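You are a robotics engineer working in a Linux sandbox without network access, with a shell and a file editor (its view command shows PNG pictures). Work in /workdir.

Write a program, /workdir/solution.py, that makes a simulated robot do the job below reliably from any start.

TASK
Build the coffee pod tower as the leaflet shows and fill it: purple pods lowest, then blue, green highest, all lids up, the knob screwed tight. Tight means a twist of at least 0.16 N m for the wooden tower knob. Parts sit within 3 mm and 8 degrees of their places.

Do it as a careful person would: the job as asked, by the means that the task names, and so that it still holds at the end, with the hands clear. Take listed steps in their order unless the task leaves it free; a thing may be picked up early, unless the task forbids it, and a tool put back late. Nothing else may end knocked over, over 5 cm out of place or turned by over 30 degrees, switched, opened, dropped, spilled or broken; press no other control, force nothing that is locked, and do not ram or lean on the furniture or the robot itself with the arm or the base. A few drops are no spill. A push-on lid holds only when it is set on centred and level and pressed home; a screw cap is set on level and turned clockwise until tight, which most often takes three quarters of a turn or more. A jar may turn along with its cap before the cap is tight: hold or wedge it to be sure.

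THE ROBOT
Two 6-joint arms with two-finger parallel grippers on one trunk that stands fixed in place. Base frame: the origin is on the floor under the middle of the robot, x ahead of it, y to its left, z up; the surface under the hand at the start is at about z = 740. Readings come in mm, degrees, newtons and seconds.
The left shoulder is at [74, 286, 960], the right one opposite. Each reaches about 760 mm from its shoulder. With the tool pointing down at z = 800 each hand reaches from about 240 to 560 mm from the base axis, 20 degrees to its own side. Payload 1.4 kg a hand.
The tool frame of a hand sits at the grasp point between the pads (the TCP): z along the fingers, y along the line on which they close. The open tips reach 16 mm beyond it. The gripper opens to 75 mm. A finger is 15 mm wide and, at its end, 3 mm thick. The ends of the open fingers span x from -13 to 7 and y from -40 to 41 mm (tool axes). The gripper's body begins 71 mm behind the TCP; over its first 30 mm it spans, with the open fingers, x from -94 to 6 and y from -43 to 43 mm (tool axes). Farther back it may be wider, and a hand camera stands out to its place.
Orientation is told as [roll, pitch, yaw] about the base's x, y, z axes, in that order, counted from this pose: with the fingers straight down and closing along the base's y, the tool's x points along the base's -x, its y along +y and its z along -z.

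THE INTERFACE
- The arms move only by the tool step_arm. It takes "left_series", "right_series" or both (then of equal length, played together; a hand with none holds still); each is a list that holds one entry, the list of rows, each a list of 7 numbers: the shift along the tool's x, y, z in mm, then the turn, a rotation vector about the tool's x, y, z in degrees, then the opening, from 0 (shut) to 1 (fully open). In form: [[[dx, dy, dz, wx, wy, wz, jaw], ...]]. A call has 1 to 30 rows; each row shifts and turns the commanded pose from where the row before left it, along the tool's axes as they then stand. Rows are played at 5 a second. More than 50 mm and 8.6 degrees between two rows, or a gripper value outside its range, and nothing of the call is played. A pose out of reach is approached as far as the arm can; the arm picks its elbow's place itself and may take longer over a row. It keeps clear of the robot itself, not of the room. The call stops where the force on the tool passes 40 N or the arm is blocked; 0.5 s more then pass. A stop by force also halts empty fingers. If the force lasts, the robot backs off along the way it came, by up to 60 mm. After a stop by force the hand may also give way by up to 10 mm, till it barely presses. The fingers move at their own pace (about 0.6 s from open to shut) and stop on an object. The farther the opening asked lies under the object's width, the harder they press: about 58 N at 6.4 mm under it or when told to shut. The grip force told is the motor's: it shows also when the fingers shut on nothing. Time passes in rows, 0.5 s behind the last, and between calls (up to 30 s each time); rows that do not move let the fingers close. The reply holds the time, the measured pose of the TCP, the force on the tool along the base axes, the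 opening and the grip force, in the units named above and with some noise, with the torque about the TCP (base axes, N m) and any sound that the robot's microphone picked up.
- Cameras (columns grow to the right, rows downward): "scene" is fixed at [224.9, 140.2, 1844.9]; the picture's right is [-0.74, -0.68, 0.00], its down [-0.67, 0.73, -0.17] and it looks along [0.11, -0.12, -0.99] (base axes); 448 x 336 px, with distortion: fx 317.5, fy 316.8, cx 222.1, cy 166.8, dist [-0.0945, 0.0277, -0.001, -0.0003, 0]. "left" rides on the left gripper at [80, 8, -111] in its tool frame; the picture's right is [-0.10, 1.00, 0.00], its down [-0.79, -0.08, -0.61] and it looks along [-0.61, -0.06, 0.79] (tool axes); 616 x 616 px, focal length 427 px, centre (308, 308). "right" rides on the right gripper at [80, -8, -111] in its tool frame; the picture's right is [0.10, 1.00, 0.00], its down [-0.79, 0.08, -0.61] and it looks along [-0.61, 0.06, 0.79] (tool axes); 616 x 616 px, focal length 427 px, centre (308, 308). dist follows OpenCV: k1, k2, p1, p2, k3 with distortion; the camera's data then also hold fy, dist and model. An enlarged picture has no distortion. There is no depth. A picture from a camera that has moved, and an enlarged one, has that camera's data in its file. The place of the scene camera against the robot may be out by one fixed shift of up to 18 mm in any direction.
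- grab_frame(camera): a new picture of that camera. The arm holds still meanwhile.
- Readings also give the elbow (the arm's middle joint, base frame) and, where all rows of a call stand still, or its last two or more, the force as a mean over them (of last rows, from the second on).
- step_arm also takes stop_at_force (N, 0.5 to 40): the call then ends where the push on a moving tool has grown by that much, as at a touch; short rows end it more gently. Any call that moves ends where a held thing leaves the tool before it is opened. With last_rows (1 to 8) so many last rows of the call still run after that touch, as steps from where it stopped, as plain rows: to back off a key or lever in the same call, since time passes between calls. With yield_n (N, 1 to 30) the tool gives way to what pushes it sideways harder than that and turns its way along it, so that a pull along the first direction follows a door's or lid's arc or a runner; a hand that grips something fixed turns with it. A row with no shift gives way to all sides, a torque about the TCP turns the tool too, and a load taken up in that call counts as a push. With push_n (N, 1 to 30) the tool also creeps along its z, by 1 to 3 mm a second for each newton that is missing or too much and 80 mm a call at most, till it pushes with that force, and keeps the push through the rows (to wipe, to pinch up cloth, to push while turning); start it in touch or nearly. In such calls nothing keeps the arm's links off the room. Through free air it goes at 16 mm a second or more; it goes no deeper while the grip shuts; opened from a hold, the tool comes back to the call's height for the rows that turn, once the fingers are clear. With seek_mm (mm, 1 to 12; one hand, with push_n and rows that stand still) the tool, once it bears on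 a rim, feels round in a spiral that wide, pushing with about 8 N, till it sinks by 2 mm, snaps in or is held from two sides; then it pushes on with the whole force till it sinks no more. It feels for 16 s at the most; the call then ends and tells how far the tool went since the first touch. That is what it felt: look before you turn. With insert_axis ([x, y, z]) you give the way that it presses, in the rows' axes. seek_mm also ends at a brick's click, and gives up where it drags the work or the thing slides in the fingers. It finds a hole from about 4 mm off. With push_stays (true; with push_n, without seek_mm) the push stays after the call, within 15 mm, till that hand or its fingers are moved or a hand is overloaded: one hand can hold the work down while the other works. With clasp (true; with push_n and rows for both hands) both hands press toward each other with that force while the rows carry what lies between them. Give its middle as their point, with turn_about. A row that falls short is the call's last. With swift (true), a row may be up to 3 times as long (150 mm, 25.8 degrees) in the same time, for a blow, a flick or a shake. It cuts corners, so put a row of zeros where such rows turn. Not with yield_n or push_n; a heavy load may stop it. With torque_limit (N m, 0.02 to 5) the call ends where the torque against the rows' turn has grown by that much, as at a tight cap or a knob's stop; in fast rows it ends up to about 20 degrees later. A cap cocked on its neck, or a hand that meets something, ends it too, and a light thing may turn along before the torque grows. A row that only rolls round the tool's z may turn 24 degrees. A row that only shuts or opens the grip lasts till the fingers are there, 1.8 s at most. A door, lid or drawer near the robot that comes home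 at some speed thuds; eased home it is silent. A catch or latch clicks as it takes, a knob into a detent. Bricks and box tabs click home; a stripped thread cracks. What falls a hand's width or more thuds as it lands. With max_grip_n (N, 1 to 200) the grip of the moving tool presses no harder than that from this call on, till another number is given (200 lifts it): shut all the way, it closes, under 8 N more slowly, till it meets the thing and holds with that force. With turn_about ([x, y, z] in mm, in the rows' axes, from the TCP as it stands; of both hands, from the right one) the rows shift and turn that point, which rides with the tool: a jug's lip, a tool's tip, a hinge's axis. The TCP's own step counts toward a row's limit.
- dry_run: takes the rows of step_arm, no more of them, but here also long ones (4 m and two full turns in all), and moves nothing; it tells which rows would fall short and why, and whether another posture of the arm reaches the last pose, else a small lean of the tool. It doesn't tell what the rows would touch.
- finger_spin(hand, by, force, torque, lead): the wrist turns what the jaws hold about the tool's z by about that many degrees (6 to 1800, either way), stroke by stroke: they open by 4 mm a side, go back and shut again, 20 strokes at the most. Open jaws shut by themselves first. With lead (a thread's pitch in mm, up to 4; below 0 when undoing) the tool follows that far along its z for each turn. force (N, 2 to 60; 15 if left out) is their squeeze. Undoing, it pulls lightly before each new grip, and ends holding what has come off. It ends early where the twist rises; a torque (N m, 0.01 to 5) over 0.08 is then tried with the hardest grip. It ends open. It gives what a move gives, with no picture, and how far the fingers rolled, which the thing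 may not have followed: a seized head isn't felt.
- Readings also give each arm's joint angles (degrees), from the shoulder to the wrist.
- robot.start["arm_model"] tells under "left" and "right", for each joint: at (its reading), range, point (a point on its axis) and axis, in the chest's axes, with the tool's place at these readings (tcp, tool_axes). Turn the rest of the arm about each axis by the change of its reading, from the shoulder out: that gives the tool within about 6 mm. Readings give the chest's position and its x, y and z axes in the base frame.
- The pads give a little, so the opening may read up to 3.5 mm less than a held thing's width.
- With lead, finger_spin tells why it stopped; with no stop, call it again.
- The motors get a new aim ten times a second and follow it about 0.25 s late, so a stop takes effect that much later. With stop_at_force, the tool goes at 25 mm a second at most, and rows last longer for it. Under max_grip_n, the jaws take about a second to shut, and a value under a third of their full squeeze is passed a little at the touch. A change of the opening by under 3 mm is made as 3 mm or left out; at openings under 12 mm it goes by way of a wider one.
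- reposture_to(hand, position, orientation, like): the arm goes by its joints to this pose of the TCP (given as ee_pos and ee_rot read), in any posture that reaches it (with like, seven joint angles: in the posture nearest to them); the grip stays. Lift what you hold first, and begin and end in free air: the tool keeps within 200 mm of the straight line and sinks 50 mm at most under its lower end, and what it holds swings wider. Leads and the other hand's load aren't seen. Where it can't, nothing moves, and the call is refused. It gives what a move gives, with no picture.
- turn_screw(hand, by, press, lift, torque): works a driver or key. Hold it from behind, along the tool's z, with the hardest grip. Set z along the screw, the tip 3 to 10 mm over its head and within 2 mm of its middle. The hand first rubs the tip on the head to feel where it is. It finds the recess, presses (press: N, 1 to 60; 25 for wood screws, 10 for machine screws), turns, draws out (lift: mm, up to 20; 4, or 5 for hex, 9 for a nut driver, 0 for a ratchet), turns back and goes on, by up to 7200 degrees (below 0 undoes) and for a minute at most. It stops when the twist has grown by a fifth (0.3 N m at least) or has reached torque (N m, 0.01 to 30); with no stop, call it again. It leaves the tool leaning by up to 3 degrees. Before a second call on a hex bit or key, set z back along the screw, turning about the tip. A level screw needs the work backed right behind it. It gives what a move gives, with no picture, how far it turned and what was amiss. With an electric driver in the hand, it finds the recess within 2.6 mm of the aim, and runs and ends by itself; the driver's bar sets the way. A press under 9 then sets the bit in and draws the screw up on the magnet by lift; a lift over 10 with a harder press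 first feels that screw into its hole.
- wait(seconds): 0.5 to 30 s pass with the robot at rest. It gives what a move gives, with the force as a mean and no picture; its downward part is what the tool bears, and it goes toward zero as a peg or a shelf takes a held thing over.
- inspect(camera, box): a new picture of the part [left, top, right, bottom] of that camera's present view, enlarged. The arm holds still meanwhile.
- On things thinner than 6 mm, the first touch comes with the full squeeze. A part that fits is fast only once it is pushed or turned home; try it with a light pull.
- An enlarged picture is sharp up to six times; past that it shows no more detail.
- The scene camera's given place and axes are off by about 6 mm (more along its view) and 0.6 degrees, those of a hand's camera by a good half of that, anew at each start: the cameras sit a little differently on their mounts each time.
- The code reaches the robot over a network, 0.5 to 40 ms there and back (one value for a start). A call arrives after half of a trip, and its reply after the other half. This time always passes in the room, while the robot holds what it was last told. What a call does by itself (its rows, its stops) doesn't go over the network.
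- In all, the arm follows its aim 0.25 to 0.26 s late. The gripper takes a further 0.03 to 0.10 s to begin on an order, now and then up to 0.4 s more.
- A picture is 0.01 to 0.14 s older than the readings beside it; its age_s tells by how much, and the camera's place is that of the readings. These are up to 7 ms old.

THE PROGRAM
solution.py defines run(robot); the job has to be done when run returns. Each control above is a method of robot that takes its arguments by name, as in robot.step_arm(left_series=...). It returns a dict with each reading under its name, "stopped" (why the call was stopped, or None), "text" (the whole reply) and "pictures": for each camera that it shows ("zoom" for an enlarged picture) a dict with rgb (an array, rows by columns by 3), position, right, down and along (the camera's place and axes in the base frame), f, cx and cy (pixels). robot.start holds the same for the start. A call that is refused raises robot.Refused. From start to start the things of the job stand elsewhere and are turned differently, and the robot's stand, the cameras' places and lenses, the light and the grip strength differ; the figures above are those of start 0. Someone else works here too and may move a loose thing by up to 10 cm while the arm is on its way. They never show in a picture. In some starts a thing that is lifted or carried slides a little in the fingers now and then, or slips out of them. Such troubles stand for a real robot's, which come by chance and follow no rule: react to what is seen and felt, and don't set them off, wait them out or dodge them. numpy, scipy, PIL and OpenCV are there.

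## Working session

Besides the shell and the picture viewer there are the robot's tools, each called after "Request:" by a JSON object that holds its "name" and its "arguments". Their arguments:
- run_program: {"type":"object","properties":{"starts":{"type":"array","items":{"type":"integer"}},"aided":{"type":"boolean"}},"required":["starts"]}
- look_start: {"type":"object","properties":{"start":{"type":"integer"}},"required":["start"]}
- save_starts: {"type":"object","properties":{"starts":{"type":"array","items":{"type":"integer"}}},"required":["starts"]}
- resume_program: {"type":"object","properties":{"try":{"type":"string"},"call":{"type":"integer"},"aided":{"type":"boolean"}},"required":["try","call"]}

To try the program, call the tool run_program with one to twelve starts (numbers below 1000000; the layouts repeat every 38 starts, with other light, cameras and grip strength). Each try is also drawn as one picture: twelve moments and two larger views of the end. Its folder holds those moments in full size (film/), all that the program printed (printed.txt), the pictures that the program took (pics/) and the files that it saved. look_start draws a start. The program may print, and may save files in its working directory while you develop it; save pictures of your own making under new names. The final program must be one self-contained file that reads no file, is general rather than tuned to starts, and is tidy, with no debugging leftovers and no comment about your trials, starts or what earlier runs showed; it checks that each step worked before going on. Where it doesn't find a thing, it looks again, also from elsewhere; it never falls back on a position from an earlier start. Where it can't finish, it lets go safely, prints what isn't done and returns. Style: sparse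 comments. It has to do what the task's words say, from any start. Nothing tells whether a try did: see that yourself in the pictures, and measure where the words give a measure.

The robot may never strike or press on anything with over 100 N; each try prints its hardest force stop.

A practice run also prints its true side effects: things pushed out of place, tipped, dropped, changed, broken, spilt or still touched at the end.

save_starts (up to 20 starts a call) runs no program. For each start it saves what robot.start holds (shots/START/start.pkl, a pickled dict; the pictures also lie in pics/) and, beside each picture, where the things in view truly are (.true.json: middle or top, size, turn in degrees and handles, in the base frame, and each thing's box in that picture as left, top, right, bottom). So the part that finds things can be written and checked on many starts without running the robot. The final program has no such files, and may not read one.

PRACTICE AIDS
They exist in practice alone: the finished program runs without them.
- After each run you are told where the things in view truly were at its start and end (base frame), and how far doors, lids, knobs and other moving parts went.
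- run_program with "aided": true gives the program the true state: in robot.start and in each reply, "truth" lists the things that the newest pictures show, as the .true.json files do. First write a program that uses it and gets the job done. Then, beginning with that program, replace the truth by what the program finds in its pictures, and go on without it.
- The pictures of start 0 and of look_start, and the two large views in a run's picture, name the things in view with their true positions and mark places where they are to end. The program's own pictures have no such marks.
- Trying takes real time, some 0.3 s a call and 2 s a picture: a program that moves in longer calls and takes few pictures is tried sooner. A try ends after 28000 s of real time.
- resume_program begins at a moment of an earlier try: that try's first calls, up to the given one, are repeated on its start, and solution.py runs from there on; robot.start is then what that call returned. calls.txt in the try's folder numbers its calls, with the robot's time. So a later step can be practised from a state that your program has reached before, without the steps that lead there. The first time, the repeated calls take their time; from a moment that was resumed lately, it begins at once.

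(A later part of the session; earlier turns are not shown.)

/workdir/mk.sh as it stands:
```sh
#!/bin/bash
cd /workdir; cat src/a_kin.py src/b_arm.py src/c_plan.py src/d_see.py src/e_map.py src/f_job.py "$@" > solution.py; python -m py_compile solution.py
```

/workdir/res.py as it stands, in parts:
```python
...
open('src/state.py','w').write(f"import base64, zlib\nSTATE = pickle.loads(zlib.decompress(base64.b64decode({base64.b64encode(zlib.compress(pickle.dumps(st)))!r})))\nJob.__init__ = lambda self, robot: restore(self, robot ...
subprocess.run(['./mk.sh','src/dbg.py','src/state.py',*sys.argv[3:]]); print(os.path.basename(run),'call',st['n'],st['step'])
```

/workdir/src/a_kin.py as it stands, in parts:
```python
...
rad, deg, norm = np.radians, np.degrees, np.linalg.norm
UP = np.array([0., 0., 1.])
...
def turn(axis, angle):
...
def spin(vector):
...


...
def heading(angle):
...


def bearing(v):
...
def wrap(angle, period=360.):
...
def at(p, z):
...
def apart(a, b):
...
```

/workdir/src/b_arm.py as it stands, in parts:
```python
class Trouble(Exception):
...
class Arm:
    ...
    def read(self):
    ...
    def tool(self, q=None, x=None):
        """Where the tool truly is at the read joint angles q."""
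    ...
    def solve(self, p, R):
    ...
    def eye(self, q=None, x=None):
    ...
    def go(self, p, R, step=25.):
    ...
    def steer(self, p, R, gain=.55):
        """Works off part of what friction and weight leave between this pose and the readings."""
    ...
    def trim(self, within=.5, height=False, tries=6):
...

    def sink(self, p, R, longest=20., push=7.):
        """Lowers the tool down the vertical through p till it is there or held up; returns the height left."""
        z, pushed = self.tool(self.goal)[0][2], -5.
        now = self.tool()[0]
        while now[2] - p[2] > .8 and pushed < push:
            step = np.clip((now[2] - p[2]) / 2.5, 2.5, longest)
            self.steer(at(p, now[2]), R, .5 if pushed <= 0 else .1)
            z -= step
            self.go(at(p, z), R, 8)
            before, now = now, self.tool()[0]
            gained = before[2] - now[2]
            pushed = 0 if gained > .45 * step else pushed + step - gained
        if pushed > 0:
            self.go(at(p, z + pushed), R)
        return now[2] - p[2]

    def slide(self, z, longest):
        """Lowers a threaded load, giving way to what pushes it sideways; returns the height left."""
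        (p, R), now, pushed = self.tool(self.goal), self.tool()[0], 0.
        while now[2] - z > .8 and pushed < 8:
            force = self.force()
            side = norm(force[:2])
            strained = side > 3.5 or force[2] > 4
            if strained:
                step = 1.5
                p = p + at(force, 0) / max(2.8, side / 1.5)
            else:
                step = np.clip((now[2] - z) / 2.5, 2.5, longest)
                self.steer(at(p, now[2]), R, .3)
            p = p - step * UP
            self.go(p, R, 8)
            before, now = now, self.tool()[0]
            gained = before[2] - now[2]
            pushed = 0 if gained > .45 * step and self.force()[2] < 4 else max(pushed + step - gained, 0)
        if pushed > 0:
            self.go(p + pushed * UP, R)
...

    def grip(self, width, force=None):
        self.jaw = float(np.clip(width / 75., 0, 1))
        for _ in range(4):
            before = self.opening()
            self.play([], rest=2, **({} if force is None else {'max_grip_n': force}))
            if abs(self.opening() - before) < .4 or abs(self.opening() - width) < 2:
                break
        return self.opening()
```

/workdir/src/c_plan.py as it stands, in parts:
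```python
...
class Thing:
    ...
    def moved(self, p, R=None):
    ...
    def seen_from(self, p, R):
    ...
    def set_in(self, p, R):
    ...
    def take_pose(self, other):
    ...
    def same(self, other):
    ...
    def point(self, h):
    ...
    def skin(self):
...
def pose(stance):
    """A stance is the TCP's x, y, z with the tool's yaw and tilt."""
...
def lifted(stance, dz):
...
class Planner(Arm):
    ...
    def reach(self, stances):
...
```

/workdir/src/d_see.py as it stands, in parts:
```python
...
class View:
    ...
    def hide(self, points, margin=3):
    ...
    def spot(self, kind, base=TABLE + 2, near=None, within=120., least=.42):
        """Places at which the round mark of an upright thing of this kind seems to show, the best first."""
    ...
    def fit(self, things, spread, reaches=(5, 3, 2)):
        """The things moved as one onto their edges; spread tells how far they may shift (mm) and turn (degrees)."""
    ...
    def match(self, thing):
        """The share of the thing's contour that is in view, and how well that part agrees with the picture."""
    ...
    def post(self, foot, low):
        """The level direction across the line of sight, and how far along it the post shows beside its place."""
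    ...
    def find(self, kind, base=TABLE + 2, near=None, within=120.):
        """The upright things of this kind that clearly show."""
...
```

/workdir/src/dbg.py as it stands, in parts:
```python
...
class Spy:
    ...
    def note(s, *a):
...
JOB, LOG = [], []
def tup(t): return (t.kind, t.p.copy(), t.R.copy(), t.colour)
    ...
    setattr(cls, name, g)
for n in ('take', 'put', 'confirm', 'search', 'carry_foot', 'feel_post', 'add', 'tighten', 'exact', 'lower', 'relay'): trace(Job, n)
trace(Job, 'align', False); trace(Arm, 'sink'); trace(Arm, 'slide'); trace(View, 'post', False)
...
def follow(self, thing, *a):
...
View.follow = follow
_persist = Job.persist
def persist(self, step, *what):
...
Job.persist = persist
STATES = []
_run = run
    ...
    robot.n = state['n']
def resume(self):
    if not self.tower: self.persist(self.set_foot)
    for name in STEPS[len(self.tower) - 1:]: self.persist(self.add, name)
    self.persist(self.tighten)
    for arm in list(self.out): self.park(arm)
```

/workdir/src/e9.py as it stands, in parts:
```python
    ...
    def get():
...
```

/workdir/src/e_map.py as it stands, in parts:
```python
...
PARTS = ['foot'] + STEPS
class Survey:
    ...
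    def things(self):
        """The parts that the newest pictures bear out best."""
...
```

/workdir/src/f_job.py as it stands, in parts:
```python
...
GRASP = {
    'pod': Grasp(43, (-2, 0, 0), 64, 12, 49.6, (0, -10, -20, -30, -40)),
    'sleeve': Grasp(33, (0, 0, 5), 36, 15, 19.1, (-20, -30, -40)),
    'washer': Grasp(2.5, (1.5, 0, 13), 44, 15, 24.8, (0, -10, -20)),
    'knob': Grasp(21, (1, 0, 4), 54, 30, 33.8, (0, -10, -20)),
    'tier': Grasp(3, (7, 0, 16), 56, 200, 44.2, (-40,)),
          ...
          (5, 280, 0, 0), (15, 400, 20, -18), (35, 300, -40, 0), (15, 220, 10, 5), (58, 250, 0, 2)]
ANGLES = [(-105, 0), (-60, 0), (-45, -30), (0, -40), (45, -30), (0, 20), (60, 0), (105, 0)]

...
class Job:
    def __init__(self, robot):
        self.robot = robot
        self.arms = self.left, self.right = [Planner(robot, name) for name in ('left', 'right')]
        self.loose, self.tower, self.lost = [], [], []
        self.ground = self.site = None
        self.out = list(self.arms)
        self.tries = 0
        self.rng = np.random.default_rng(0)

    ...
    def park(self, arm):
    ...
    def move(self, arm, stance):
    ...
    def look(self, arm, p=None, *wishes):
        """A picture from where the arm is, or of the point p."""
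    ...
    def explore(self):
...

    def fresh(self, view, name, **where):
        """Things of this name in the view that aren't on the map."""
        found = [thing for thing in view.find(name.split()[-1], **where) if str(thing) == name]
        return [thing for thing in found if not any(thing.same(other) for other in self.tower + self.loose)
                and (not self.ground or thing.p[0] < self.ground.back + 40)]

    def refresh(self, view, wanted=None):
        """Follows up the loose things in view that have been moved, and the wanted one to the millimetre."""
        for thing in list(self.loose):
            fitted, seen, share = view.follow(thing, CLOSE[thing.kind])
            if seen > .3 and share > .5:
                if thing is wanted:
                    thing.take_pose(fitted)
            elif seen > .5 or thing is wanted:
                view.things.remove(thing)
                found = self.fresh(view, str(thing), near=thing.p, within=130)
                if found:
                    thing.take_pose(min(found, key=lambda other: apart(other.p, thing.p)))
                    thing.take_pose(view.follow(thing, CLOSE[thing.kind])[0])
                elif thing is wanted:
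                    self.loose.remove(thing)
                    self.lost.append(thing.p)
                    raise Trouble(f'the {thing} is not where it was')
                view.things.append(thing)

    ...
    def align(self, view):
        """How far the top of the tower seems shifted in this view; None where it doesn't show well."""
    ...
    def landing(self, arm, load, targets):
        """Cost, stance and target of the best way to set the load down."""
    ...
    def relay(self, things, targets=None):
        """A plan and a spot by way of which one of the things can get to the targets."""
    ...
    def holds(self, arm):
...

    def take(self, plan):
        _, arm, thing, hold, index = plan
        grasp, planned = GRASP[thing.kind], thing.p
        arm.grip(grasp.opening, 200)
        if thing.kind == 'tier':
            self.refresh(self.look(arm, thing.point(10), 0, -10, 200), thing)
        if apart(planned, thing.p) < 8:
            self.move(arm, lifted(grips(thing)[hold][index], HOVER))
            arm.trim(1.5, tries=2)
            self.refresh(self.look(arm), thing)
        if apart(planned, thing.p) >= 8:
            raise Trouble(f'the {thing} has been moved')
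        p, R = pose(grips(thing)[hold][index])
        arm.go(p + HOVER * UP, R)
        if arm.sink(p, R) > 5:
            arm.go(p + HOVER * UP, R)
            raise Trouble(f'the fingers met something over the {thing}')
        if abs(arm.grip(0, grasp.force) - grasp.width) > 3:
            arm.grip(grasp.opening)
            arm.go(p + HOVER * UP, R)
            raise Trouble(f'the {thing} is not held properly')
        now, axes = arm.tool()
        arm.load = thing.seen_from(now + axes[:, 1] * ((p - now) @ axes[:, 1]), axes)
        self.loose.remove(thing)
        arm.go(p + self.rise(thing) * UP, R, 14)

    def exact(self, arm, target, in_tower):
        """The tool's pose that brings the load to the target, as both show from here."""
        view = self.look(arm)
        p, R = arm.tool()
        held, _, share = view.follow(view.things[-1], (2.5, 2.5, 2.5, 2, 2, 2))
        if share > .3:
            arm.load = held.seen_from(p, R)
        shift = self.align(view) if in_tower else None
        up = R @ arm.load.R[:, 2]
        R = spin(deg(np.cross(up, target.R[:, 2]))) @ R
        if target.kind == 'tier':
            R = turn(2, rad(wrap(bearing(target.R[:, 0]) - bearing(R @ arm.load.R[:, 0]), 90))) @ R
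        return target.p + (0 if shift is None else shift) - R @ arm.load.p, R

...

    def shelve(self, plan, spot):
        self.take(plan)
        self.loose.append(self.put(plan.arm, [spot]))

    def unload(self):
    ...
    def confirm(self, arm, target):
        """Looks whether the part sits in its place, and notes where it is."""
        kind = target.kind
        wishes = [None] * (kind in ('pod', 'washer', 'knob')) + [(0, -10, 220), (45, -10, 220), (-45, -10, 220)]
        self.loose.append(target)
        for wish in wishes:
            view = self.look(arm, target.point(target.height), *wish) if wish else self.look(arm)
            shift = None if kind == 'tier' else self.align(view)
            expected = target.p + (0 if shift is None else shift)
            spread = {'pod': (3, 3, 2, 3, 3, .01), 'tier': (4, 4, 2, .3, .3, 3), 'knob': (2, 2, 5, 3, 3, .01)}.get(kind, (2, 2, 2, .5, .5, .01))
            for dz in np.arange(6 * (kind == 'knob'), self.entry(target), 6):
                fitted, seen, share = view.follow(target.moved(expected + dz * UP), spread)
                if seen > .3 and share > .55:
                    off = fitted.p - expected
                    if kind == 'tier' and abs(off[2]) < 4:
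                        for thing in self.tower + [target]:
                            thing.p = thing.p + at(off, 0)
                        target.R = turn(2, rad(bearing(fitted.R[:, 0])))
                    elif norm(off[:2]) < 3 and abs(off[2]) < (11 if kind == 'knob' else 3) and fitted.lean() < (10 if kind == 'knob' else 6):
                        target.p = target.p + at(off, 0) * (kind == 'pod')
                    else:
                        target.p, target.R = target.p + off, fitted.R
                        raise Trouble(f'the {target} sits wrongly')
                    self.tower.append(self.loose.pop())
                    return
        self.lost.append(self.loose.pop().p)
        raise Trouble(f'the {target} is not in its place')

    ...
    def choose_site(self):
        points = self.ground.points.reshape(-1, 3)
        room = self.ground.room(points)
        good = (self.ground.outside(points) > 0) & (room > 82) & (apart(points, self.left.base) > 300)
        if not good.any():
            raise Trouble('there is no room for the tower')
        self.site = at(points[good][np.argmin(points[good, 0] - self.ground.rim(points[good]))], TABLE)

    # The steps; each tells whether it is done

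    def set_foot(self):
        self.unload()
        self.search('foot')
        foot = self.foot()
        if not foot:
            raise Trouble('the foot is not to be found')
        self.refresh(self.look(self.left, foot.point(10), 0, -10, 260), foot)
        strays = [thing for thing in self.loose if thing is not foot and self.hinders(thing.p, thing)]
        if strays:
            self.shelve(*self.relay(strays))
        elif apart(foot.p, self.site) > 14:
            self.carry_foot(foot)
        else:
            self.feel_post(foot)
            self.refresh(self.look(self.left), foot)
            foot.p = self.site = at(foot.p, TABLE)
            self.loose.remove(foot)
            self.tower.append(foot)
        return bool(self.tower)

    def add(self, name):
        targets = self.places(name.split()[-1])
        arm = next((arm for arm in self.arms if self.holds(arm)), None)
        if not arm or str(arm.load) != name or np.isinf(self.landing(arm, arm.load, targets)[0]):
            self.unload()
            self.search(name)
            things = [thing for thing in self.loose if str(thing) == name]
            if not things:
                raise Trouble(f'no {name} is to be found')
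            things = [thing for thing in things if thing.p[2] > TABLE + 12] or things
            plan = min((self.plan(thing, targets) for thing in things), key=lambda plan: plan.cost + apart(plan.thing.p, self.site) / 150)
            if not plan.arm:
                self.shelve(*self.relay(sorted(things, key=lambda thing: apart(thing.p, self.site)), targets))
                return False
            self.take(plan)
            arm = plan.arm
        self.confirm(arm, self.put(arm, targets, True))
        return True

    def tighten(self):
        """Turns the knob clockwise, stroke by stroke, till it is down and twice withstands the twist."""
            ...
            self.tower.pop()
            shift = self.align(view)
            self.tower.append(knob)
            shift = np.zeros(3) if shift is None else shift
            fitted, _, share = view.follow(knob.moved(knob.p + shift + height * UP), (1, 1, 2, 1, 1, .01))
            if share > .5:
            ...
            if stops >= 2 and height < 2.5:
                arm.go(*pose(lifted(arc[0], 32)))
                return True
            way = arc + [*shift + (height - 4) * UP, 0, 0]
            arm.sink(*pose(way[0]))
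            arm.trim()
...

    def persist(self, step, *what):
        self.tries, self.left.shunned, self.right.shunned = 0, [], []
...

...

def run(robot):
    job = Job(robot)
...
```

```bash
cd /workdir && sed -n 110,146p runs/022_start1/spy.txt | cut -c1-200; echo ...; sed -n 257,335p runs/022_start1/spy.txt | cut -c1-200; cat runs/022_start1/printed.txt | cut -c1-330
```

```text
## TRIAL 0 0 0
313 step_arm l rows 1 [-0.2 -0.9 -1.1 -1.  -0.3 -0.8] jaw 0.00  t 439.1 F [2.7, 0.3, 1.8] T -0.01 open 45.6 57.5 p [ 344.6  151.6 1003.8] 
## > sink ([343.3 150.3 985.2], R)
314 step_arm l rows 1 [ 5.1 -0.8  5.4  0.1 -0.   0.1] jaw 0.00  t 439.9 F [-1.9, 0.0, -2.2] T 0.01 open 45.6 57.2 p [342.9 151.  997.3] 
315 step_arm l rows 1 [ 3.2  0.1  3.6 -0.  -0.1 -0. ] jaw 0.00  t 440.6 F [2.9, 1.2, 1.1] T -0.02 open 45.6 56.7 p [343.  150.1 993.8] 
316 step_arm l rows 1 [ 2.5  0.3  2.3  0.1  0.  -0. ] jaw 0.00  t 441.3 F [0.2, -0.3, 1.5] T 0.02 open 45.6 57.1 p [343.  150.9 990.1] 
317 step_arm l rows 1 [ 1.6  0.   1.9  0.  -0.  -0. ] jaw 0.00  t 442.0 F [0.5, -0.5, 0.6] T 0.0 open 45.6 56.8 p [342.9 150.6 987.6] 
318 step_arm l rows 1 [ 1.6  0.2  1.9  0.  -0.  -0. ] jaw 0.00  t 442.7 F [-2.4, 0.3, -0.9] T 0.02 open 45.6 57.0 p [343.4 150.5 985.4] 
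## < sink 0.18
## > sink ([343.3 150.3 972.2], R)
319 step_arm l rows 1 [ 3.7  0.   3.7  0.1  0.  -0. ] jaw 0.00  t 443.4 F [0.5, -0.3, 0.6] T 0.0 open 45.6 56.7 p [342.9 150.6 979.6] 
320 step_arm l rows 1 [ 2.   0.2  2.2  0.  -0.  -0. ] jaw 0.00  t 444.1 F [-0.2, -0.2, -0.1] T -0.01 open 45.6 57.2 p [343.4 149.5 978.3] 
321 step_arm l rows 1 [ 1.8  0.1  1.7  0.   0.  -0. ] jaw 0.00  t 444.9 F [0.1, 0.0, -0.7] T -0.02 open 45.6 56.8 p [343.6 150.2 975. ] 
322 step_arm l rows 1 [ 1.9 -0.1  1.6  0.1 -0.  -0. ] jaw 0.00  t 445.6 F [0.7, -0.4, 1.4] T -0.02 open 45.6 57.0 p [343.  149.7 972.1] 
## < sink -0.07
## > slide (936.18, 4)
323 step_arm l rows 1 [ 2.9  0.3  2.7 -0.   0.1  0. ] jaw 0.00  t 446.3 F [2.3, 0.2, 0.5] T -0.03 open 45.6 57.4 p [343.5 149.7 968.4] 
324 step_arm l rows 1 [ 3.   0.1  2.7 -0.   0.1  0. ] jaw 0.00  t 447.0 F [0.5, 0.4, 0.2] T -0.04 open 45.6 57.2 p [342.9 150.4 964.1] 
325 step_arm l rows 1 [2.8 0.2 2.9 0.  0.  0.1] jaw 0.00  t 447.7 F [-0.5, 0.3, 0.4] T -0.01 open 45.6 57.2 p [344.3 150.5 961. ] 
326 step_arm l rows 1 [ 2.9 -0.2  2.8 -0.   0.  -0. ] jaw 0.00  t 448.4 F [-0.4, -0.5, 0.8] T 0.03 open 45.6 56.4 p [344.4 149.6 957.9] 
327 step_arm l rows 1 [ 3.1 -0.1  2.6 -0.1  0.1 -0. ] jaw 0.00  t 449.1 F [0.1, 0.2, 0.6] T -0.03 open 45.6 56.9 p [343.9 149.3 953. ] 
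328 step_arm l rows 1 [ 3.1  0.1  2.6 -0.1  0.1 -0. ] jaw 0.00  t 449.8 F [-1.6, -0.2, 0.2] T 0.03 open 45.6 56.6 p [344.3 149.9 949.2] 
329 step_arm l rows 1 [ 3.  -0.1  2.7 -0.   0.1 -0. ] jaw 0.00  t 450.6 F [0.5, 0.6, -0.3] T 0.01 open 45.6 56.6 p [343.8 149.3 945.2] 
330 step_arm l rows 1 [ 2.8  0.1  2.3 -0.1  0.1 -0. ] jaw 0.00  t 451.3 F [0.7, -0.3, 0.8] T 0.02 open 45.6 57.5 p [343.6 149.3 941.6] 
331 step_arm l rows 1 [ 2.   0.1  1.6 -0.1  0.1 -0. ] jaw 0.00  t 452.0 F [2.2, 0.1, 0.3] T -0.01 open 45.6 57.1 p [343.2 148.8 938.9] 
332 step_arm l rows 1 [ 2.   0.3  1.5  0.   0.1 -0. ] jaw 0.00  t 452.7 F [-1.4, -0.2, -1.5] T 0.02 open 45.6 56.8 p [343.5 149.4 937.3] 
333 step_arm l rows 1 [ 2.   0.2  1.6  0.1  0.1 -0. ] jaw 0.00  t 453.4 F [-0.6, -0.3, 0.2] T 0.02 open 45.6 56.9 p [344.  149.9 934.8] 
## < slide -1.37
## > slide (881.18, 15)
334 step_arm l rows 2 [10.6  0.4 10.6  0.   0.   0. ] jaw 0.00  t 454.3 F [0.3, -0.8, 0.3] T -0.01 open 45.6 57.3 p [343.8 149.8 919.7] 
335 step_arm l rows 2 [10.6  0.4 10.6  0.   0.   0. ] jaw 0.00  t 455.2 F [0.1, -0.3, 0.4] T 0.01 open 45.6 56.6 p [343.9 150.  904.6] 
336 step_arm l rows 2 [ 6.6  0.2  6.6 -0.  -0.   0.1] jaw 0.00  t 456.1 F [-0.5, -0.4, 0.3] T 0.02 open 45.6 56.7 p [343.6 149.7 895.1] 
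337 step_arm l rows 1 [ 4.   0.2  3.8 -0.  -0.   0.1] jaw 0.00  t 456.8 F [-3.1, -1.6, -0.6] T 0.01 open 45.6 57.3 p [344.2 150.1 889.8] 
338 step_arm l rows 1 [ 2.5 -0.1  2.4 -0.   0.  -0.1] jaw 0.00  t 457.6 F [3.0, -1.1, -0.1] T -0.04 open 45.6 56.0 p [344.1 150.1 885.7] 
339 step_arm l rows 1 [ 1.9 -0.1  1.7  0.   0.  -0. ] jaw 0.00  t 458.3 F [0.2, -0.2, -0.5] T 0.01 open 45.6 57.2 p [343.9 150.1 883.4] 
340 step_arm l rows 1 [ 1.9 -0.1  1.7  0.   0.1 -0. ] jaw 0.00  t 459.0 F [-0.4, -1.0, 1.4] T -0.03 open 45.6 57.0 p [343.9 150.1 881.7] 
## < slide 0.49
...
## TRIAL 0 0 5
428 step_arm l rows 2 [-0.1 -5.  -1.1 -5.5 -0.9 -5.9] jaw 0.00  t 526.2 F [2.3, 0.1, 0.9] T -0.02 open 45.6 57.5 p [ 339.5  148.2 1002.7] 
## > sink ([340.  149.  984.8], R)
429 step_arm l rows 1 [ 5.3  0.6  4.7 -0.2 -0.2  0.1] jaw 0.00  t 526.9 F [0.8, -0.8, 0.1] T 0.0 open 45.6 57.2 p [339.1 149.5 994.7] 
430 step_arm l rows 1 [ 2.5  0.3  3.  -0.1 -0.1  0.1] jaw 0.00  t 527.6 F [-1.9, 1.0, -0.9] T 0.03 open 45.6 56.9 p [340.1 149.6 991.1] 
431 step_arm l rows 1 [ 1.7 -0.2  1.9  0.  -0.   0.1] jaw 0.00  t 528.3 F [0.7, -0.4, -0.5] T -0.02 open 45.6 57.4 p [339.6 148.4 989.3] 
432 step_arm l rows 1 [ 1.9  0.4  1.6 -0.1  0.   0. ] jaw 0.00  t 529.0 F [1.0, -0.5, -0.7] T 0.0 open 45.6 57.1 p [339.9 148.7 987.6] 
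433 step_arm l rows 1 [ 1.9  0.2  1.6  0.   0.  -0.1] jaw 0.00  t 529.8 F [1.1, 0.1, -0.7] T 0.02 open 45.6 56.9 p [340.1 149.1 984.9] 
## < sink 0.09
## > sink ([340.  149.  971.8], R)
434 step_arm l rows 1 [ 3.8  0.1  3.6  0.1  0.1 -0. ] jaw 0.00  t 530.5 F [0.4, -0.4, 0.6] T 0.03 open 45.6 57.3 p [339.6 149.3 979.2] 
435 step_arm l rows 1 [ 2.   0.2  2.2  0.1  0.1 -0. ] jaw 0.00  t 531.2 F [-2.6, -0.1, -3.1] T 0.08 open 45.6 57.2 p [339.5 148.6 976. ] 
436 step_arm l rows 1 [ 1.8  0.4  1.7  0.   0.  -0.1] jaw 0.00  t 531.9 F [0.2, 0.2, 0.6] T 0.0 open 45.6 56.8 p [341.  148.7 975.1] 
437 step_arm l rows 1 [ 1.9  0.   1.7  0.   0.  -0. ] jaw 0.00  t 532.6 F [0.6, 0.3, 0.5] T 0.0 open 45.6 57.3 p [340.2 149.6 972.3] 
## < sink 0.42
## > slide (935.84, 4)
438 step_arm l rows 1 [ 2.8 -0.1  2.8  0.  -0.  -0. ] jaw 0.00  t 533.3 F [-0.5, 0.7, 0.3] T -0.02 open 45.6 57.0 p [340.2 149.1 969.1] 
439 step_arm l rows 1 [ 2.9  0.   2.7  0.   0.  -0. ] jaw 0.00  t 534.0 F [0.0, 0.2, 0.2] T 0.04 open 45.6 57.2 p [340.  149.3 965.3] 
440 step_arm l rows 1 [ 2.8  0.   2.8  0.   0.  -0. ] jaw 0.00  t 534.8 F [-0.2, 0.5, 0.4] T -0.02 open 45.6 57.2 p [339.6 149.2 961.5] 
441 step_arm l rows 1 [ 2.8  0.2  2.8  0.   0.  -0. ] jaw 0.00  t 535.5 F [1.4, 1.3, 3.3] T -0.03 open 45.6 56.8 p [340.  148.6 960.4] 
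442 step_arm l rows 1 [ 3.   0.2  2.7  0.   0.  -0.1] jaw 0.00  t 536.2 F [-2.4, 3.8, 5.8] T -0.16 open 45.6 56.6 p [339.7 148.4 959. ] 
443 step_arm l rows 1 [ 2.1  0.1 -0.  -0.   0.   0. ] jaw 0.00  t 536.9 F [-2.1, 2.4, 4.3] T -0.1 open 45.6 57.3 p [339.4 148.5 958.4] 
444 step_arm l rows 1 [ 1.9 -0.1  0.2 -0.   0.   0. ] jaw 0.00  t 537.6 F [-2.3, 3.4, 3.9] T -0.1 open 45.6 57.3 p [339.2 148.7 958.1] 
445 step_arm l rows 1 [ 2.1  0.1 -0.  -0.   0.   0. ] jaw 0.00  t 538.4 F [0.2, 2.0, 5.8] T -0.03 open 45.6 57.3 p [339.  148.8 957.6] 
446 step_arm l rows 1 [-6.2 -0.3 -5.9  0.   0.  -0. ] jaw 0.00  t 539.1 F [-1.4, 0.3, -2.8] T 0.01 open 45.6 56.6 p [339.1 149.8 958.5] 
## < slide 21.78
447 step_arm l rows 2 [-7.8 -0.6 -9.  -0.1  0.5 -0.1] jaw 0.00  t 540.0 F [-0.8, -1.0, -2.2] T 0.0 open 45.6 57.0 p [337.5 151.5 966.1] 
448 step_arm l rows 2 [-8.5 -0.6 -8.5 -0.1  0.1 -0. ] jaw 0.00  t 541.0 F [0.4, -0.8, -2.5] T 0.03 open 45.6 57.3 p [337.7 151.4 976.8] 
449 step_arm l rows 2 [-8.5 -0.4 -8.5 -0.  -0.1  0. ] jaw 0.00  t 541.9 F [0.6, -0.1, -2.0] T 0.02 open 45.6 57.4 p [335.8 152.6 988.3] 
450 step_arm l rows 2 [-9.  -0.  -8.1 -0.1 -0.1  0.1] jaw 0.00  t 542.8 F [1.4, -0.1, 0.3] T -0.01 open 45.6 56.8 p [ 336.5  151.8 1001.5] 
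451 step_arm l rows 2 [3.  3.5 6.4 5.8 1.9 5.6] jaw 0.00  t 543.7 F [-0.7, -0.6, -1.7] T -0.02 open 45.6 57.2 p [340.6 150.7 997.1] 
452 step_arm l rows 1 [-2.9  1.6 -1.4  0.  -0.5  0.1] jaw 0.00  t 544.6 F [-2.7, -0.5, -2.3] T 0.04 open 45.6 56.6 p [ 342.8  151.8 1000.4] 
453 step_arm l rows 1 [-1.7  0.2 -0.  -0.  -0.4  0.2] jaw 0.00  t 545.3 F [-1.2, 1.0, -3.3] T 0.0 open 45.6 56.9 p [ 342.9  150.5 1001. ] 
454 step_arm l rows 1 [-0.9  0.5 -0.3 -0.  -0.3  0.1] jaw 0.00  t 546.1 F [3.5, 1.2, 0.3] T -0.05 open 45.6 56.5 p [ 343.8  149.2 1001.8] 
455 step_arm l rows 1 [0. 0. 0. 0. 0. 0.] jaw 0.00  t 546.9 F [1.2, 0.1, -0.7] T 0.0 open 45.6 56.9 p [ 344.5  149.8 1001.9] 
456 grab_frame l rows 0  jaw 0.00 {'camera': 'left'}
## view 15 [ -27.8  321.5 1002.3  -37.2  -40.3]
##    follow <tier [353.8  98.3 982.4] lean 0.9 yaw -37.5> moved [ 0.4 -0.2 -0.2] seen 0.67 share 0.38
## < post ([ 1.   0.3 -0. ], 3.30)
## TRIAL 2.5 0 0
457 step_arm l rows 1 [-2.3  1.3  0.9 -1.7 -0.8 -1.6] jaw 0.00  t 547.7 F [0.3, 0.7, -0.1] T 0.01 open 45.6 57.2 p [ 347.2  148.8 1002.5] 
## > sink ([346.6 148.6 985. ], R)
458 step_arm l rows 1 [ 5.1 -0.2  4.8 -0.1 -0.1 -0. ] jaw 0.00  t 548.4 F [0.9, 1.1, 0.1] T -0.01 open 45.6 57.3 p [346.7 148.9 995.7] 
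459 step_arm l rows 1 [ 3.  -0.1  3.  -0.1 -0.1  0. ] jaw 0.00  t 549.1 F [-1.4, 0.6, -0.6] T 0.02 open 45.6 57.2 p [347.3 149.7 991.6] 
460 step_arm l rows 1 [ 1.7 -0.5  2.1 -0.   0.   0. ] jaw 0.00  t 549.8 F [1.3, -0.9, -0.8] T 0.0 open 45.6 57.5 p [345.7 148.3 988.7] 
461 step_arm l rows 1 [ 1.7  0.5  1.8 -0.1 -0.1  0. ] jaw 0.00  t 550.5 F [2.8, 0.0, 0.3] T -0.03 open 45.6 57.5 p [346.9 147.6 986.7] 
462 step_arm l rows 1 [2.2 0.2 1.4 0.  0.1 0. ] jaw 0.00  t 551.2 F [3.5, -0.1, 0.6] T 0.0 open 45.6 56.9 p [346.4 149.2 984. ] 
## < sink -0.98
463 step_arm l rows 1 [-0.2 -0.1  0.3  0.1  0.1  0.1] jaw 0.00  t 552.0 F [-2.4, 1.1, -2.8] T -0.01 open 45.6 56.9 p [346.6 148.4 983.6] 
## > sink ([346.6 148.6 972. ], R)
464 step_arm l rows 1 [ 3.4  0.1  3.2  0.   0.  -0.1] jaw 0.00  t 552.7 F [1.8, -0.1, 0.5] T -0.02 open 45.6 56.8 p [347.1 149.5 981.8] 
465 step_arm l rows 1 [ 2.6 -0.4  3.   0.2  0.  -0. ] jaw 0.00  t 553.5 F [-1.8, 2.5, 4.1] T -0.11 open 45.6 57.4 p [346.8 148.2 980.6] 
466 step_arm l rows 1 [ 2.5  0.1  2.4  0.   0.  -0. ] jaw 0.00  t 554.2 F [-1.1, 3.1, 6.0] T -0.11 open 45.6 57.1 p [346.5 148.1 980. ] 
467 step_arm l rows 1 [ 2.3  0.1  2.2  0.   0.  -0. ] jaw 0.00  t 554.9 F [-0.4, 3.0, 5.2] T -0.15 open 45.6 57.0 p [346.5 148.2 978.2] 
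468 step_arm l rows 1 [ 1.9  0.3  1.7  0.2  0.2 -0.2] jaw 0.00  t 555.6 F [-2.3, 3.7, 5.7] T -0.11 open 45.6 56.5 p [346.7 148.4 977.4] 
469 step_arm l rows 1 [ 1.8  0.1  1.8  0.   0.1 -0. ] jaw 0.00  t 556.3 F [-2.8, 3.3, 5.6] T -0.11 open 45.6 57.5 p [346.4 148.2 976.4] 
470 step_arm l rows 1 [ 1.8  0.1  1.8  0.   0.1 -0. ] jaw 0.00  t 557.0 F [-4.1, 3.9, 4.8] T -0.13 open 45.6 56.6 p [346.3 148.5 974.5] 
471 step_arm l rows 1 [ 1.8  0.3  1.9  0.   0.4 -0.1] jaw 0.00  t 557.7 F [0.2, 0.4, 1.1] T -0.01 open 45.6 57.1 p [345.8 147.8 969.3] 
## < sink -2.65
## > slide (935.97, 4)
472 step_arm l rows 1 [ 2.9  0.5  2.8 -0.1  0.1  0.1] jaw 0.00  t 558.5 F [-0.6, 0.4, -0.6] T 0.01 open 45.6 57.2 p [345.5 148.2 955.7] 
473 step_arm l rows 1 [ 2.8  0.5  2.8 -0.2 -0.2  0.2] jaw 0.00  t 559.2 F [-1.8, 1.9, 2.9] T -0.09 open 45.6 56.8 p [345.7 148.  955.3] 
474 step_arm l rows 1 [ 2.8  0.4  2.8 -0.2 -0.1  0.1] jaw 0.00  t 559.9 F [-1.7, 3.1, 7.2] T -0.06 open 45.6 56.2 p [345.7 148.1 954.6] 
475 step_arm l rows 1 [ 2.   0.1  0.1 -0.   0.   0. ] jaw 0.00  t 560.6 F [-1.7, 3.0, 6.1] T -0.13 open 45.6 56.8 p [345.9 148.5 954. ] 
476 step_arm l rows 1 [ 1.9  0.   0.2 -0.   0.   0. ] jaw 0.00  t 561.3 F [-1.8, 3.1, 4.2] T -0.05 open 45.6 56.6 p [345.7 148.6 953.5] 
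477 step_arm l rows 1 [-6.3 -0.2 -6.2  0.   0.  -0. ] jaw 0.00  t 562.0 F [-2.7, 1.7, -3.7] T 0.0 open 45.6 57.0 p [345.2 149.5 954.2] 
## < slide 17.48
478 step_arm l rows 2 [-7.9 -0.4 -9.1 -0.1 -0.  -0.1] jaw 0.00  t 562.9 F [-0.5, 0.3, -1.8] T -0.03 open 45.6 57.2 p [346.  151.5 962.3] 
479 step_arm l rows 2 [-8.5 -0.7 -8.6  0.  -0.2  0.1] jaw 0.00  t 563.8 F [-0.8, 0.4, -1.9] T -0.04 open 45.6 56.8 p [345.8 151.3 973. ] 
480 step_arm l rows 2 [-8.5 -0.6 -8.6 -0.  -0.2  0.1] jaw 0.00  t 564.8 F [-1.1, 0.3, -1.6] T 0.02 open 45.6 56.6 p [345.9 151.3 985.3] 
481 step_arm l rows 2 [-8.4 -0.7 -8.6  0.  -0.1  0. ] jaw 0.00  t 565.6 F [0.1, 0.1, -2.8] T 0.0 open 45.6 57.2 p [345.4 151.4 997.5] 
482 step_arm l rows 2 [ 3.6 -2.5  1.6  2.2  1.9  1. ] jaw 0.00  t 566.6 F [0.0, 0.7, -0.6] T 0.0 open 45.6 56.5 p [341.3 152.2 998.5] 
483 step_arm l rows 1 [-2.8  0.9 -0.4  0.1 -0.4  0.3] jaw 0.00  t 567.3 F [-1.4, 1.3, -1.6] T -0.03 open 45.6 57.1 p [342.9 151.  999.2] 
484 step_arm l rows 1 [-1.8  0.4 -0.9  0.  -0.5  0.1] jaw 0.00  t 568.0 F [-1.4, 0.5, -1.3] T 0.01 open 45.6 56.7 p [ 343.3  150.4 1000.2] 
485 step_arm l rows 1 [-1.2  0.3 -0.7 -0.2 -0.3  0.1] jaw 0.00  t 568.9 F [1.9, -0.9, -0.2] T 0.03 open 45.6 57.1 p [ 344.5  150.5 1002.5] 
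486 step_arm l rows 1 [0. 0. 0. 0. 0. 0.] jaw 0.00  t 569.6 F [0.0, -0.5, -1.0] T -0.02 open 45.6 56.7 p [ 344.3  150.  1002.6] 
487 grab_frame l rows 0  jaw 0.00 {'camera': 'left'}
## view 16 [ -27.8  321.5 1002.3  -37.2  -40.3]
##    follow <tier [353.8 103.  986.3] lean 0.4 yaw -35.4> moved [0.2 4.5 3.3] seen 0.66 share 0.13
shift 0 n [0.951, 0.31, -0.0] e -0.70 held [354.21, 95.24, 981.71] in hand [-27.2, -13.14, 47.81] [0.4 0.1] 53.2 0.52 [('foot', [363.0, 91.0, 851.0], -125.0, 0), ('tier', [362.0, 90.0, 990.0], -126.0, 1)]
shift 80 n [0.997, -0.078, 0.0] e -1.70 held [427.7, 129.77, 982.82] in hand [-26.77, -12.94, 47.08] [ 0.1 -0.1] 53.6 0.45 [('foot', [363.0, 91.0, 851.0], -125.0, 0), ('tier', [436.0, 122.0, 992.0], -126.0, 0)]
shift 0 n [0.95, 0.312, -0.0] e -0.10 held [354.9, 95.64, 980.97] in hand [-27.08, -13.08, 47.77] [ 0.3 -0.1] 53.9 0.48 [('foot', [363.0, 91.0, 851.0], -125.0, 0), ('tier', [363.0, 90.0, 990.0], -125.0, 0)]
shift -80 n [0.742, 0.671, -0.0] e 0.90 held [283.61, 61.47, 983.95] in hand [-26.99, -13.04, 47.79] [0.3 0.3] 53.6 0.51 [('foot', [363.0, 91.0, 851.0], -125.0, 0), ('tier', [291.0, 56.0, 992.0], -126.0, 0)]
shift 0 n [0.952, 0.305, -0.0] e 0.10 held [355.47, 94.79, 981.97] in hand [-27.05, -13.07, 47.85] [0.6 0. ] 53.7 0.52 [('foot', [363.0, 91.0, 851.0], -125.0, 0), ('tier', [363.0, 88.0, 991.0], -126.0, 1)]
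twist 50 n [0.378, 0.926, -0.0] e -0.50 held [354.55, 95.18, 982.72] in hand [-27.0, -13.48, 48.04] [0.5 0. ] 14.6 0.55 [('foot', [363.0, 91.0, 851.0], -125.0, 0), ('tier', [363.0, 91.0, 991.0], -76.0, 1)]
twist 0 n [0.953, 0.303, -0.0] e -0.50 held [354.68, 96.55, 983.41] in hand [-26.73, -13.06, 47.83] [ 0.7 -0.5] 53.8 0.5 [('foot', [363.0, 91.0, 851.0], -125.0, 0), ('tier', [363.0, 91.0, 992.0], -126.0, 1)]
twist -40 n [0.926, -0.378, 0.0] e -0.70 held [355.32, 96.45, 982.09] in hand [-26.65, -13.14, 48.15] [-0.2 -1.1] 15.0 0.52 [('foot', [363.0, 91.0, 851.0], -125.0, 0), ('tier', [362.0, 90.0, 993.0], -166.0, 1)]
twist 0 n [0.952, 0.305, -0.0] e -0.10 held [355.53, 95.76, 985.31] in hand [-26.66, -13.05, 47.96] [ 0.  -0.2] 53.9 0.52 [('foot', [363.0, 91.0, 851.0], -125.0, 0), ('tier', [363.0, 89.0, 994.0], -126.0, 0)]
shift [-1.3  3.   0. ] out -3.2810620715796097
before n [0.951, 0.31, -0.0] e 0.10 held [353.12, 98.62, 981.17] in hand [-26.51, -13.13, 47.82] [ 0.9 -0.3] 53.7 0.47 [('foot', [363.0, 91.0, 851.0], -125.0, 0), ('tier', [361.0, 92.0, 990.0], -126.0, 1)]
trial 0 0 0 left 1000.5 goal moved -0.03321775345928671 -0.009243415006033196 at 0.5174888662102237 0.4499549187489005
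before n [0.95, 0.311, -0.0] e -0.10 held [352.7, 98.65, 981.4] in hand [-25.91, -13.53, 47.61] [ 1.  -0.8] 51.7 0.43 [('foot', [363.0, 91.0, 851.0], -125.0, 0), ('tier', [361.0, 92.0, 990.0], -126.0, 1)]
trial -2.5 0 0 left 1000.0 goal moved 0.34913566535251717 1.2294444840663503 at 1.732533474702852 1.2589138852240223
before n [0.952, 0.308, -0.0] e 3.90 held [353.07, 99.16, 980.73] in hand [-25.57, -13.51, 48.02] [ 1.  -1.4] 51.6 0.45 [('foot', [365.0, 93.0, 851.0], -122.0, 0), ('tier', [361.0, 92.0, 989.0], -126.0, 2)]
trial 0 2.5 0 left 7.9 goal moved -0.011839917416684033 -0.004422434410489662 at 0.3787661418025792 0.9027997161706102
before n [0.951, 0.309, -0.0] e 2.50 held [352.92, 98.89, 981.81] in hand [-25.83, -13.53, 47.37] [ 1.  -0.7] 51.7 0.43 [('foot', [365.0, 93.0, 851.0], -122.0, 0), ('tier', [362.0, 93.0, 990.0], -126.0, 1)]
trial 0 0 5 left 21.8 goal moved -4.05285623138995 -0.7472930476048393 at -1.136440641538557 -0.4452110746897495
before n [0.952, 0.307, -0.0] e 3.30 held [353.79, 98.27, 982.45] in hand [-25.94, -13.25, 47.69] [ 0.8 -0.4] 52.5 0.38 [('foot', [365.0, 93.0, 851.0], -122.0, 0), ('tier', [362.0, 91.0, 991.0], -126.0, 1)]
trial 2.5 0 0 left 17.5 goal moved -2.5109126484440476 -0.18630851152407424 at -1.4355647032348757 -0.8875769704058274
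before n [0.952, 0.306, -0.0] e 3.70 held [353.76, 103.02, 986.3] in hand [-25.02, -11.17, 42.56] [0.4 0. ] 54.6 0.13 [('foot', [365.0, 93.0, 851.0], -122.0, 0), ('tier', [360.0, 92.0, 999.0], -127.0, 8)]
trial -2 -2 -4 left 6.1 goal moved -0.011956230158317397 -0.0021096257505092753 at 0.5614392432179032 0.1908651889297099
before n [0.951, 0.31, -0.0] e 2.70 held [353.08, 109.55, 986.24] in hand [-22.72, -8.45, 37.71] [-0.8 -1.1] 54.9 0.2 [('foot', [365.0, 93.0, 851.0], -122.0, 0), ('tier', [360.0, 94.0, 997.0], -127.0, 8)]
trial 0 0 0 left 9.1 goal moved -0.012074037429209693 -0.002973983676718025 at 0.8284824063151626 -0.3115012201225314
Not finished (the tier is not in its place)
calls 529 views 21 time 604.7 cpu 8 tower 1
```

```bash
cd /workdir && python - <<'EOF'
import re
s=open('src/b_arm.py').read()
a=s.index('    def sink('); b=s.index('    def grip(')
s=s[:a]+'''    def sink(self, p, R, longest=20., push=7.):
        """Lowers the tool down the vertical through p till it is there or held up; returns the height left."""
        z, now, pushed = self.tool(self.goal)[0][2], self.tool()[0], 0.
        while now[2] - p[2] > .8 and pushed < push:
            step = np.clip((now[2] - p[2]) / 2.5, 2.5, longest)
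            self.steer(at(p, now[2]), R, .5 if pushed < 2 else .1)
            z -= step
            self.go(at(p, z), R, 8)
            before, now = now, self.tool()[0]
            pushed = max(pushed + .82 * step - (before - now)[2], 0)
        if pushed > 2:
            self.go(at(p, z + pushed), R)
        return now[2] - p[2]

    def slide(self, z, longest):
        """Lowers a threaded load, giving way to what pushes it sideways; returns the height left."""
        (p, R), now, pushed = self.tool(self.goal), self.tool()[0], 0.
        while now[2] - z > .8 and pushed < 6:
            force = self.force()
            side = norm(force[:2])
            if side > 3.5 or force[2] > 4:
                step = 1.5
                p = p + at(force, 0) / max(2.8, side / 1.2)
            else:
                step = np.clip((now[2] - z) / 2.5, 2.5, longest if pushed < 2 else 2.5)
                self.steer(at(p, now[2]), R, .3)
            p = p - step * UP
            self.go(p, R, 8)
            before, now = now, self.tool()[0]
            pushed = max(pushed + .82 * step - (before - now)[2], 0)
        if pushed > 2:
            self.go(p + pushed * UP, R)
        return now[2] - z

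'''+s[b:]
open('src/b_arm.py','w').write(s)

s=open('src/f_job.py').read()
s=s.replace('''ANGLES = [''','''# Outward and sideways shifts by which a part feels for its hole.
FEEL = [(0, 0), (-2.5, 0), (2.5, 0), (0, 2.2), (0, -2.2), (-4.5, 0)]
ANGLES = [''')
s=s.replace('''    def fresh(self, view, name, **where):
        """Things of this name in the view that aren't on the map."""
        found = [thing for thing in view.find(name.split()[-1], **where) if str(thing) == name]
        return [thing for thing in found if not any(thing.same(other) for other in self.tower + self.loose)
''','''    def fresh(self, view, name, but=None, **where):
        """Things of this name in the view that aren't on the map."""
        found = [thing for thing in view.find(name.split()[-1], **where) if str(thing) == name]
        return [thing for thing in found if not any(thing.same(other) for other in self.tower + self.loose if other is not but)
''')
s=s.replace("found = self.fresh(view, str(thing), near=thing.p, within=130)","found = self.fresh(view, str(thing), thing, near=thing.p, within=130)")
a=s.index('    def exact('); b=s.index('    def shelve(')
s=s[:a]+'''    def gauge(self, view):
        """How the load sits in the hand, if the picture shows that."""
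        arm, best, least = view.arm, None, .3
        p, R = arm.tool(view.q)
        pads = R @ GRASP[arm.load.kind].point
        for drop, tilt in ((0, 0), (4, 0), (0, 6), (0, -6), (8, 0), (0, 13), (0, -13), (4, 8), (4, -8), (13, 0)):
            swing = spin(tilt * R[:, 1])
            guess = arm.load.set_in(p + pads - swing @ pads - drop * UP, swing @ R)
            held, _, share = view.follow(guess, (3, 3, 3, 2, 2, 2), (9, 7, 4, 3, 2))
            if share > least:
                best, least = held.seen_from(p, R), share + .03
            if least > (.47 if guess.kind == 'tier' else .7):
                break
        return best

    def sight(self, arm, hover, target):
        """How far the post stands from its place, as it shows while the hand moves across it."""
        lines, loads = [], []
        for side in (1, -1, 0):
            options = hover + side * np.arange(80, -1, -10)[:, None] * [*heading(hover[3] + 90), 0, 0]
            stance = options[np.argmax(arm.reach(options) > 3)]
            if lines:
                arm.go(*pose(stance))
            else:
                self.move(arm, stance)
            arm.trim(2, True, 2 - len(lines) % 2)
            self.keeps(arm)
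            view = self.look(arm)
            load = self.gauge(view)
            loads += [load] * bool(load)
            view.hide((load or arm.load).set_in(*arm.tool()).skin())
            lines.append(view.post(self.tower[0], target.p[2]))
        if not loads:
            self.doubt = True
            raise Trouble(f'the {arm.load} sits badly in the hand')
        loads = [load for load in loads if norm(load.p - loads[-1].p) < 1.5]
        arm.load = arm.load.moved(np.mean([load.p for load in loads], 0), Rot.from_matrix([load.R for load in loads]).mean().as_matrix())
        across, offsets = map(np.array, zip(*lines))
        shift = np.linalg.solve(across.T @ across + .005 * np.eye(3), across.T @ offsets)
        if norm(shift) > 12 or np.abs(across @ shift - offsets).max() > 2:
            self.doubt = True
            raise Trouble('the post is not where it was')
        return shift + .6 * across[-1] * (offsets[-1] - across[-1] @ shift)

    def exact(self, arm, hover, target, in_tower):
        """The tool's pose that brings the load to the target, as both show from above it."""
        if in_tower and target.kind in ('tier', 'sleeve'):
            shift = self.sight(arm, hover, target)
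        else:
            self.move(arm, hover)
            arm.trim(1.5, True, 3)
            self.keeps(arm)
            view = self.look(arm)
            arm.load = self.gauge(view) or arm.load
            shift = self.align(view) if in_tower else None
        R = arm.tool()[1]
        R = spin(deg(np.cross(R @ arm.load.R[:, 2], target.R[:, 2]))) @ R
        if target.kind == 'tier':
            R = turn(2, rad(wrap(bearing(target.R[:, 0]) - bearing(R @ arm.load.R[:, 0]), 90))) @ R
        return target.p + (0 if shift is None else shift) - R @ arm.load.p, R

    def enter(self, arm, p, R, depth):
        """Feels round p, where the load meets what takes it, till it goes in; returns where it did."""
        side = at(R[:, 1], 0)
        for k, (out, across) in enumerate(FEEL):
            q = p + out * np.cross(side, UP) + across * side
            arm.go(q + (12 if k else 22) * UP, R)
            arm.sink(q + 4 * UP, R)
            arm.trim()
            if arm.sink(q - (depth + .5) * UP, R, 4, 4) < depth / 2 + .5:
                return q
            arm.go(at(arm.tool(arm.goal)[0], p[2] + 10), R)
        raise Trouble(f'the {arm.load} did not go in')

    def lower(self, arm, target, p, R):
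        """Brings the load down as far as the hand can."""
        entry, kind = self.entry(target), target.kind
        p = self.enter(arm, p + entry * UP, R, 4.5 if kind == 'knob' else 9) - entry * UP
        if kind == 'tier':
            for twist in (0, 5, -5, 10, -10, 16, -16):
                if twist:
                    axes = turn(2, rad(twist)) @ R
                    arm.go(at(p + (R - axes) @ arm.load.p, arm.tool()[0][2] + 8), axes, 8)
                    arm.trim()
                if arm.slide(p[2] + entry - 45, 4) < 4:
                    break
            else:
                raise Trouble('the tier does not go onto the square of the post')
        if kind in ('tier', 'sleeve', 'washer'):
            arm.slide(p[2] - .5 + (kind == 'sleeve') * max(entry - 96, 0), 15)

    def put(self, arm, targets, in_tower=False):
        """Sets the load down at one of the targets, and returns that one."""
        load = arm.load
        cost, stance, target = self.landing(arm, load, targets)
        if np.isinf(cost):
            raise Trouble(f'the {load} cannot be set down')
        rise = self.entry(target) + 22
        p, R = self.exact(arm, lifted(stance, rise), target, in_tower)
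        try:
            if in_tower:
                self.doubt = True
                self.lower(arm, target, p, R)
                self.doubt = False
            else:
                arm.go(p + rise * UP, R)
                arm.sink(p - .5 * UP, R)
            self.keeps(arm)
            arm.load = None
            arm.grip(GRASP[load.kind].opening)
        finally:
            now, axes = arm.tool(arm.goal)
            arm.go(at(now, p[2] + rise), axes)
        return Thing(load.kind, target.p, target.R, load.colour)

'''+s[b:]
s=s.replace('''    def take(self, plan):''','''    def keeps(self, arm):
        load = arm.load
        if not self.holds(arm):
            raise Trouble(f'the {load} has slipped out')

    def take(self, plan):''')
s=s.replace('''        self.tries = 0
        self.rng''','''        self.doubt = False
        self.rng''')
a=s.index('    def persist('); b=s.index('def run(')
s=s[:a]+'''    def locate(self):
        """Finds the tower again where it may have been pushed."""
        self.unload()
        top = self.top()
        if top[0].kind == 'foot':
            self.loose, self.tower, self.doubt = self.loose + self.tower, [], False
            return
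        for wishes in ((0, -10, 240), (40, -10, 290), (-40, -10, 350)):
            view = self.look(self.left, top[0].point(20), *wishes)
            view.things, best, least = [], None, .5
            for p in [top[0].p] + view.spot('disc', top[0].p[2], top[0].p, 130)[:2]:
                for yaw in (0, 10, -10, 20, -20, 30, -30, 40, -40):
                    if least < .7:
                        group = [thing.seen_from(top[0].p, np.eye(3)).set_in(p, turn(2, rad(yaw))) for thing in top]
                        view.things = view.fit(group, (5, 5, .5, .05, .05, 5), (9, 5, 3, 2))
                        seen, share = np.transpose([view.match(thing) for thing in view.things])
                        if seen @ share > least * seen.sum():
                            best, least = view.things[0], seen @ share / seen.sum()
            if best:
                return self.shift_tower(top[0], best)
        raise Trouble('the tower is not to be found')

    def shift_tower(self, part, fitted):
        """Moves the whole tower on the map so that this part of it stands as fitted."""
        p, R = at(part.p, 0), turn(2, rad(wrap(bearing(fitted.R[:, 0]) - bearing(part.R[:, 0]), 90)))
        for thing in self.tower:
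            thing.take_pose(thing.seen_from(p, np.eye(3)).set_in(at(fitted.p, 0), R))
        self.site, self.doubt = self.tower[0].p, False

    def step(self):
        if not self.tower:
            self.set_foot()
        elif self.doubt:
            self.locate()
        elif len(self.tower) < len(PARTS):
            self.add(PARTS[len(self.tower)])
        else:
            self.tighten()

    def build(self):
        height = attempts = 0
        while not self.tight:
            try:
                self.step()
            except (Trouble, self.robot.Refused) as trouble:
                print(f'Trying again: {trouble}')
            attempts += 1
            if len(self.tower) > height:
                height, attempts, self.left.shunned, self.right.shunned = len(self.tower), 0, [], []
            if attempts > 20:
                raise Trouble('it failed too often')
        for arm in list(self.out):
            self.park(arm)

    def work(self):
        self.explore()
        self.choose_site()
        self.build()


'''+s[b:]
s=s.replace("self.doubt = False\n        self.rng","self.doubt = self.tight = False\n        self.rng")
s=s.replace('''                arm.go(*pose(lifted(arc[0], 32)))
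                return True''','''                arm.go(*pose(lifted(arc[0], 32)))
                self.tight = True
                return''')
s=s.replace('''            self.tower.append(foot)
        return bool(self.tower)
''','''            self.tower.append(foot)
''')
s=s.replace('''                self.shelve(*self.relay(sorted(things, key=lambda thing: apart(thing.p, self.site)), targets))
                return False
''','''                return self.shelve(*self.relay(sorted(things, key=lambda thing: apart(thing.p, self.site)), targets))
''')
s=s.replace('''        self.confirm(arm, self.put(arm, targets, True))
        return True
''','''        self.confirm(arm, self.put(arm, targets, True))
''')
s=s.replace("    # The steps; each tells whether it is done","    # The steps")
s=s.replace('''                        for thing in self.tower + [target]:
                            thing.p = thing.p + at(off, 0)
                        target.R = turn(2, rad(bearing(fitted.R[:, 0])))
''','''                        self.shift_tower(target, fitted)
                        target.p, target.R = at(fitted.p, target.p[2]), turn(2, rad(bearing(fitted.R[:, 0])))
''')
s=s.replace('''            lines.append(view.post(self.tower[0], target.p[2]))
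''','''            self.doubt = True
            lines.append(view.post(self.tower[0], target.p[2]))
            self.doubt = False
''')
open('src/f_job.py','w').write(s)

s=open('src/dbg.py').read()
a=s.index('_persist = Job.persist'); b=s.index('STATES = []')
s=s[:a]+'''_step = Job.step
def step(self):
    state = dict(n=self.robot.n, step=len(self.tower), loose=[tup(t) for t in self.loose], tower=[tup(t) for t in self.tower], site=self.site, ground={k: v for k, v in self.ground.__dict__.items() if k != 'points'}, rear=Planner.rear,
                 out=[a.name for a in self.out], arms=[{k: v for k, v in a.__dict__.items() if k not in ('robot', 'reply', 'load')} for a in self.arms], loads=[a.load and tup(a.load) for a in self.arms],
                 doubt=self.doubt, lost=list(self.lost))
    STATES.append(pickle.loads(pickle.dumps(state))); self.robot.note('STATE', len(STATES) - 1, 'tower', state['step'], 'call', self.robot.n, 't', self.robot.t, 'cpu', round(time.process_time()))
    try: return _step(self)
    except Exception as e:
        print(f'[state {len(STATES) - 1} tower {len(self.tower)} call {self.robot.n} view {len(LOG)}]', end=' '); raise
Job.step = step
'''+s[b:]
s=s.replace("'exact', 'lower', 'relay')","'exact', 'lower', 'relay', 'sight', 'enter', 'locate', 'gauge')")
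a=s.index('def resume(self)')
s=s[:a]+"    self.doubt, self.tight, self.lost = state.get('doubt', False), False, state.get('lost', [])\n    for a, l in zip(self.arms, state.get('loads', [None, None])): a.load = l and Thing(*l)\ndef resume(self): self.build()\n"
open('src/dbg.py','w').write(s)
EOF
NEWCAL=1 python res.py 021 1
```

```text
021_start1 call 240 ('g', ('tier',))
```

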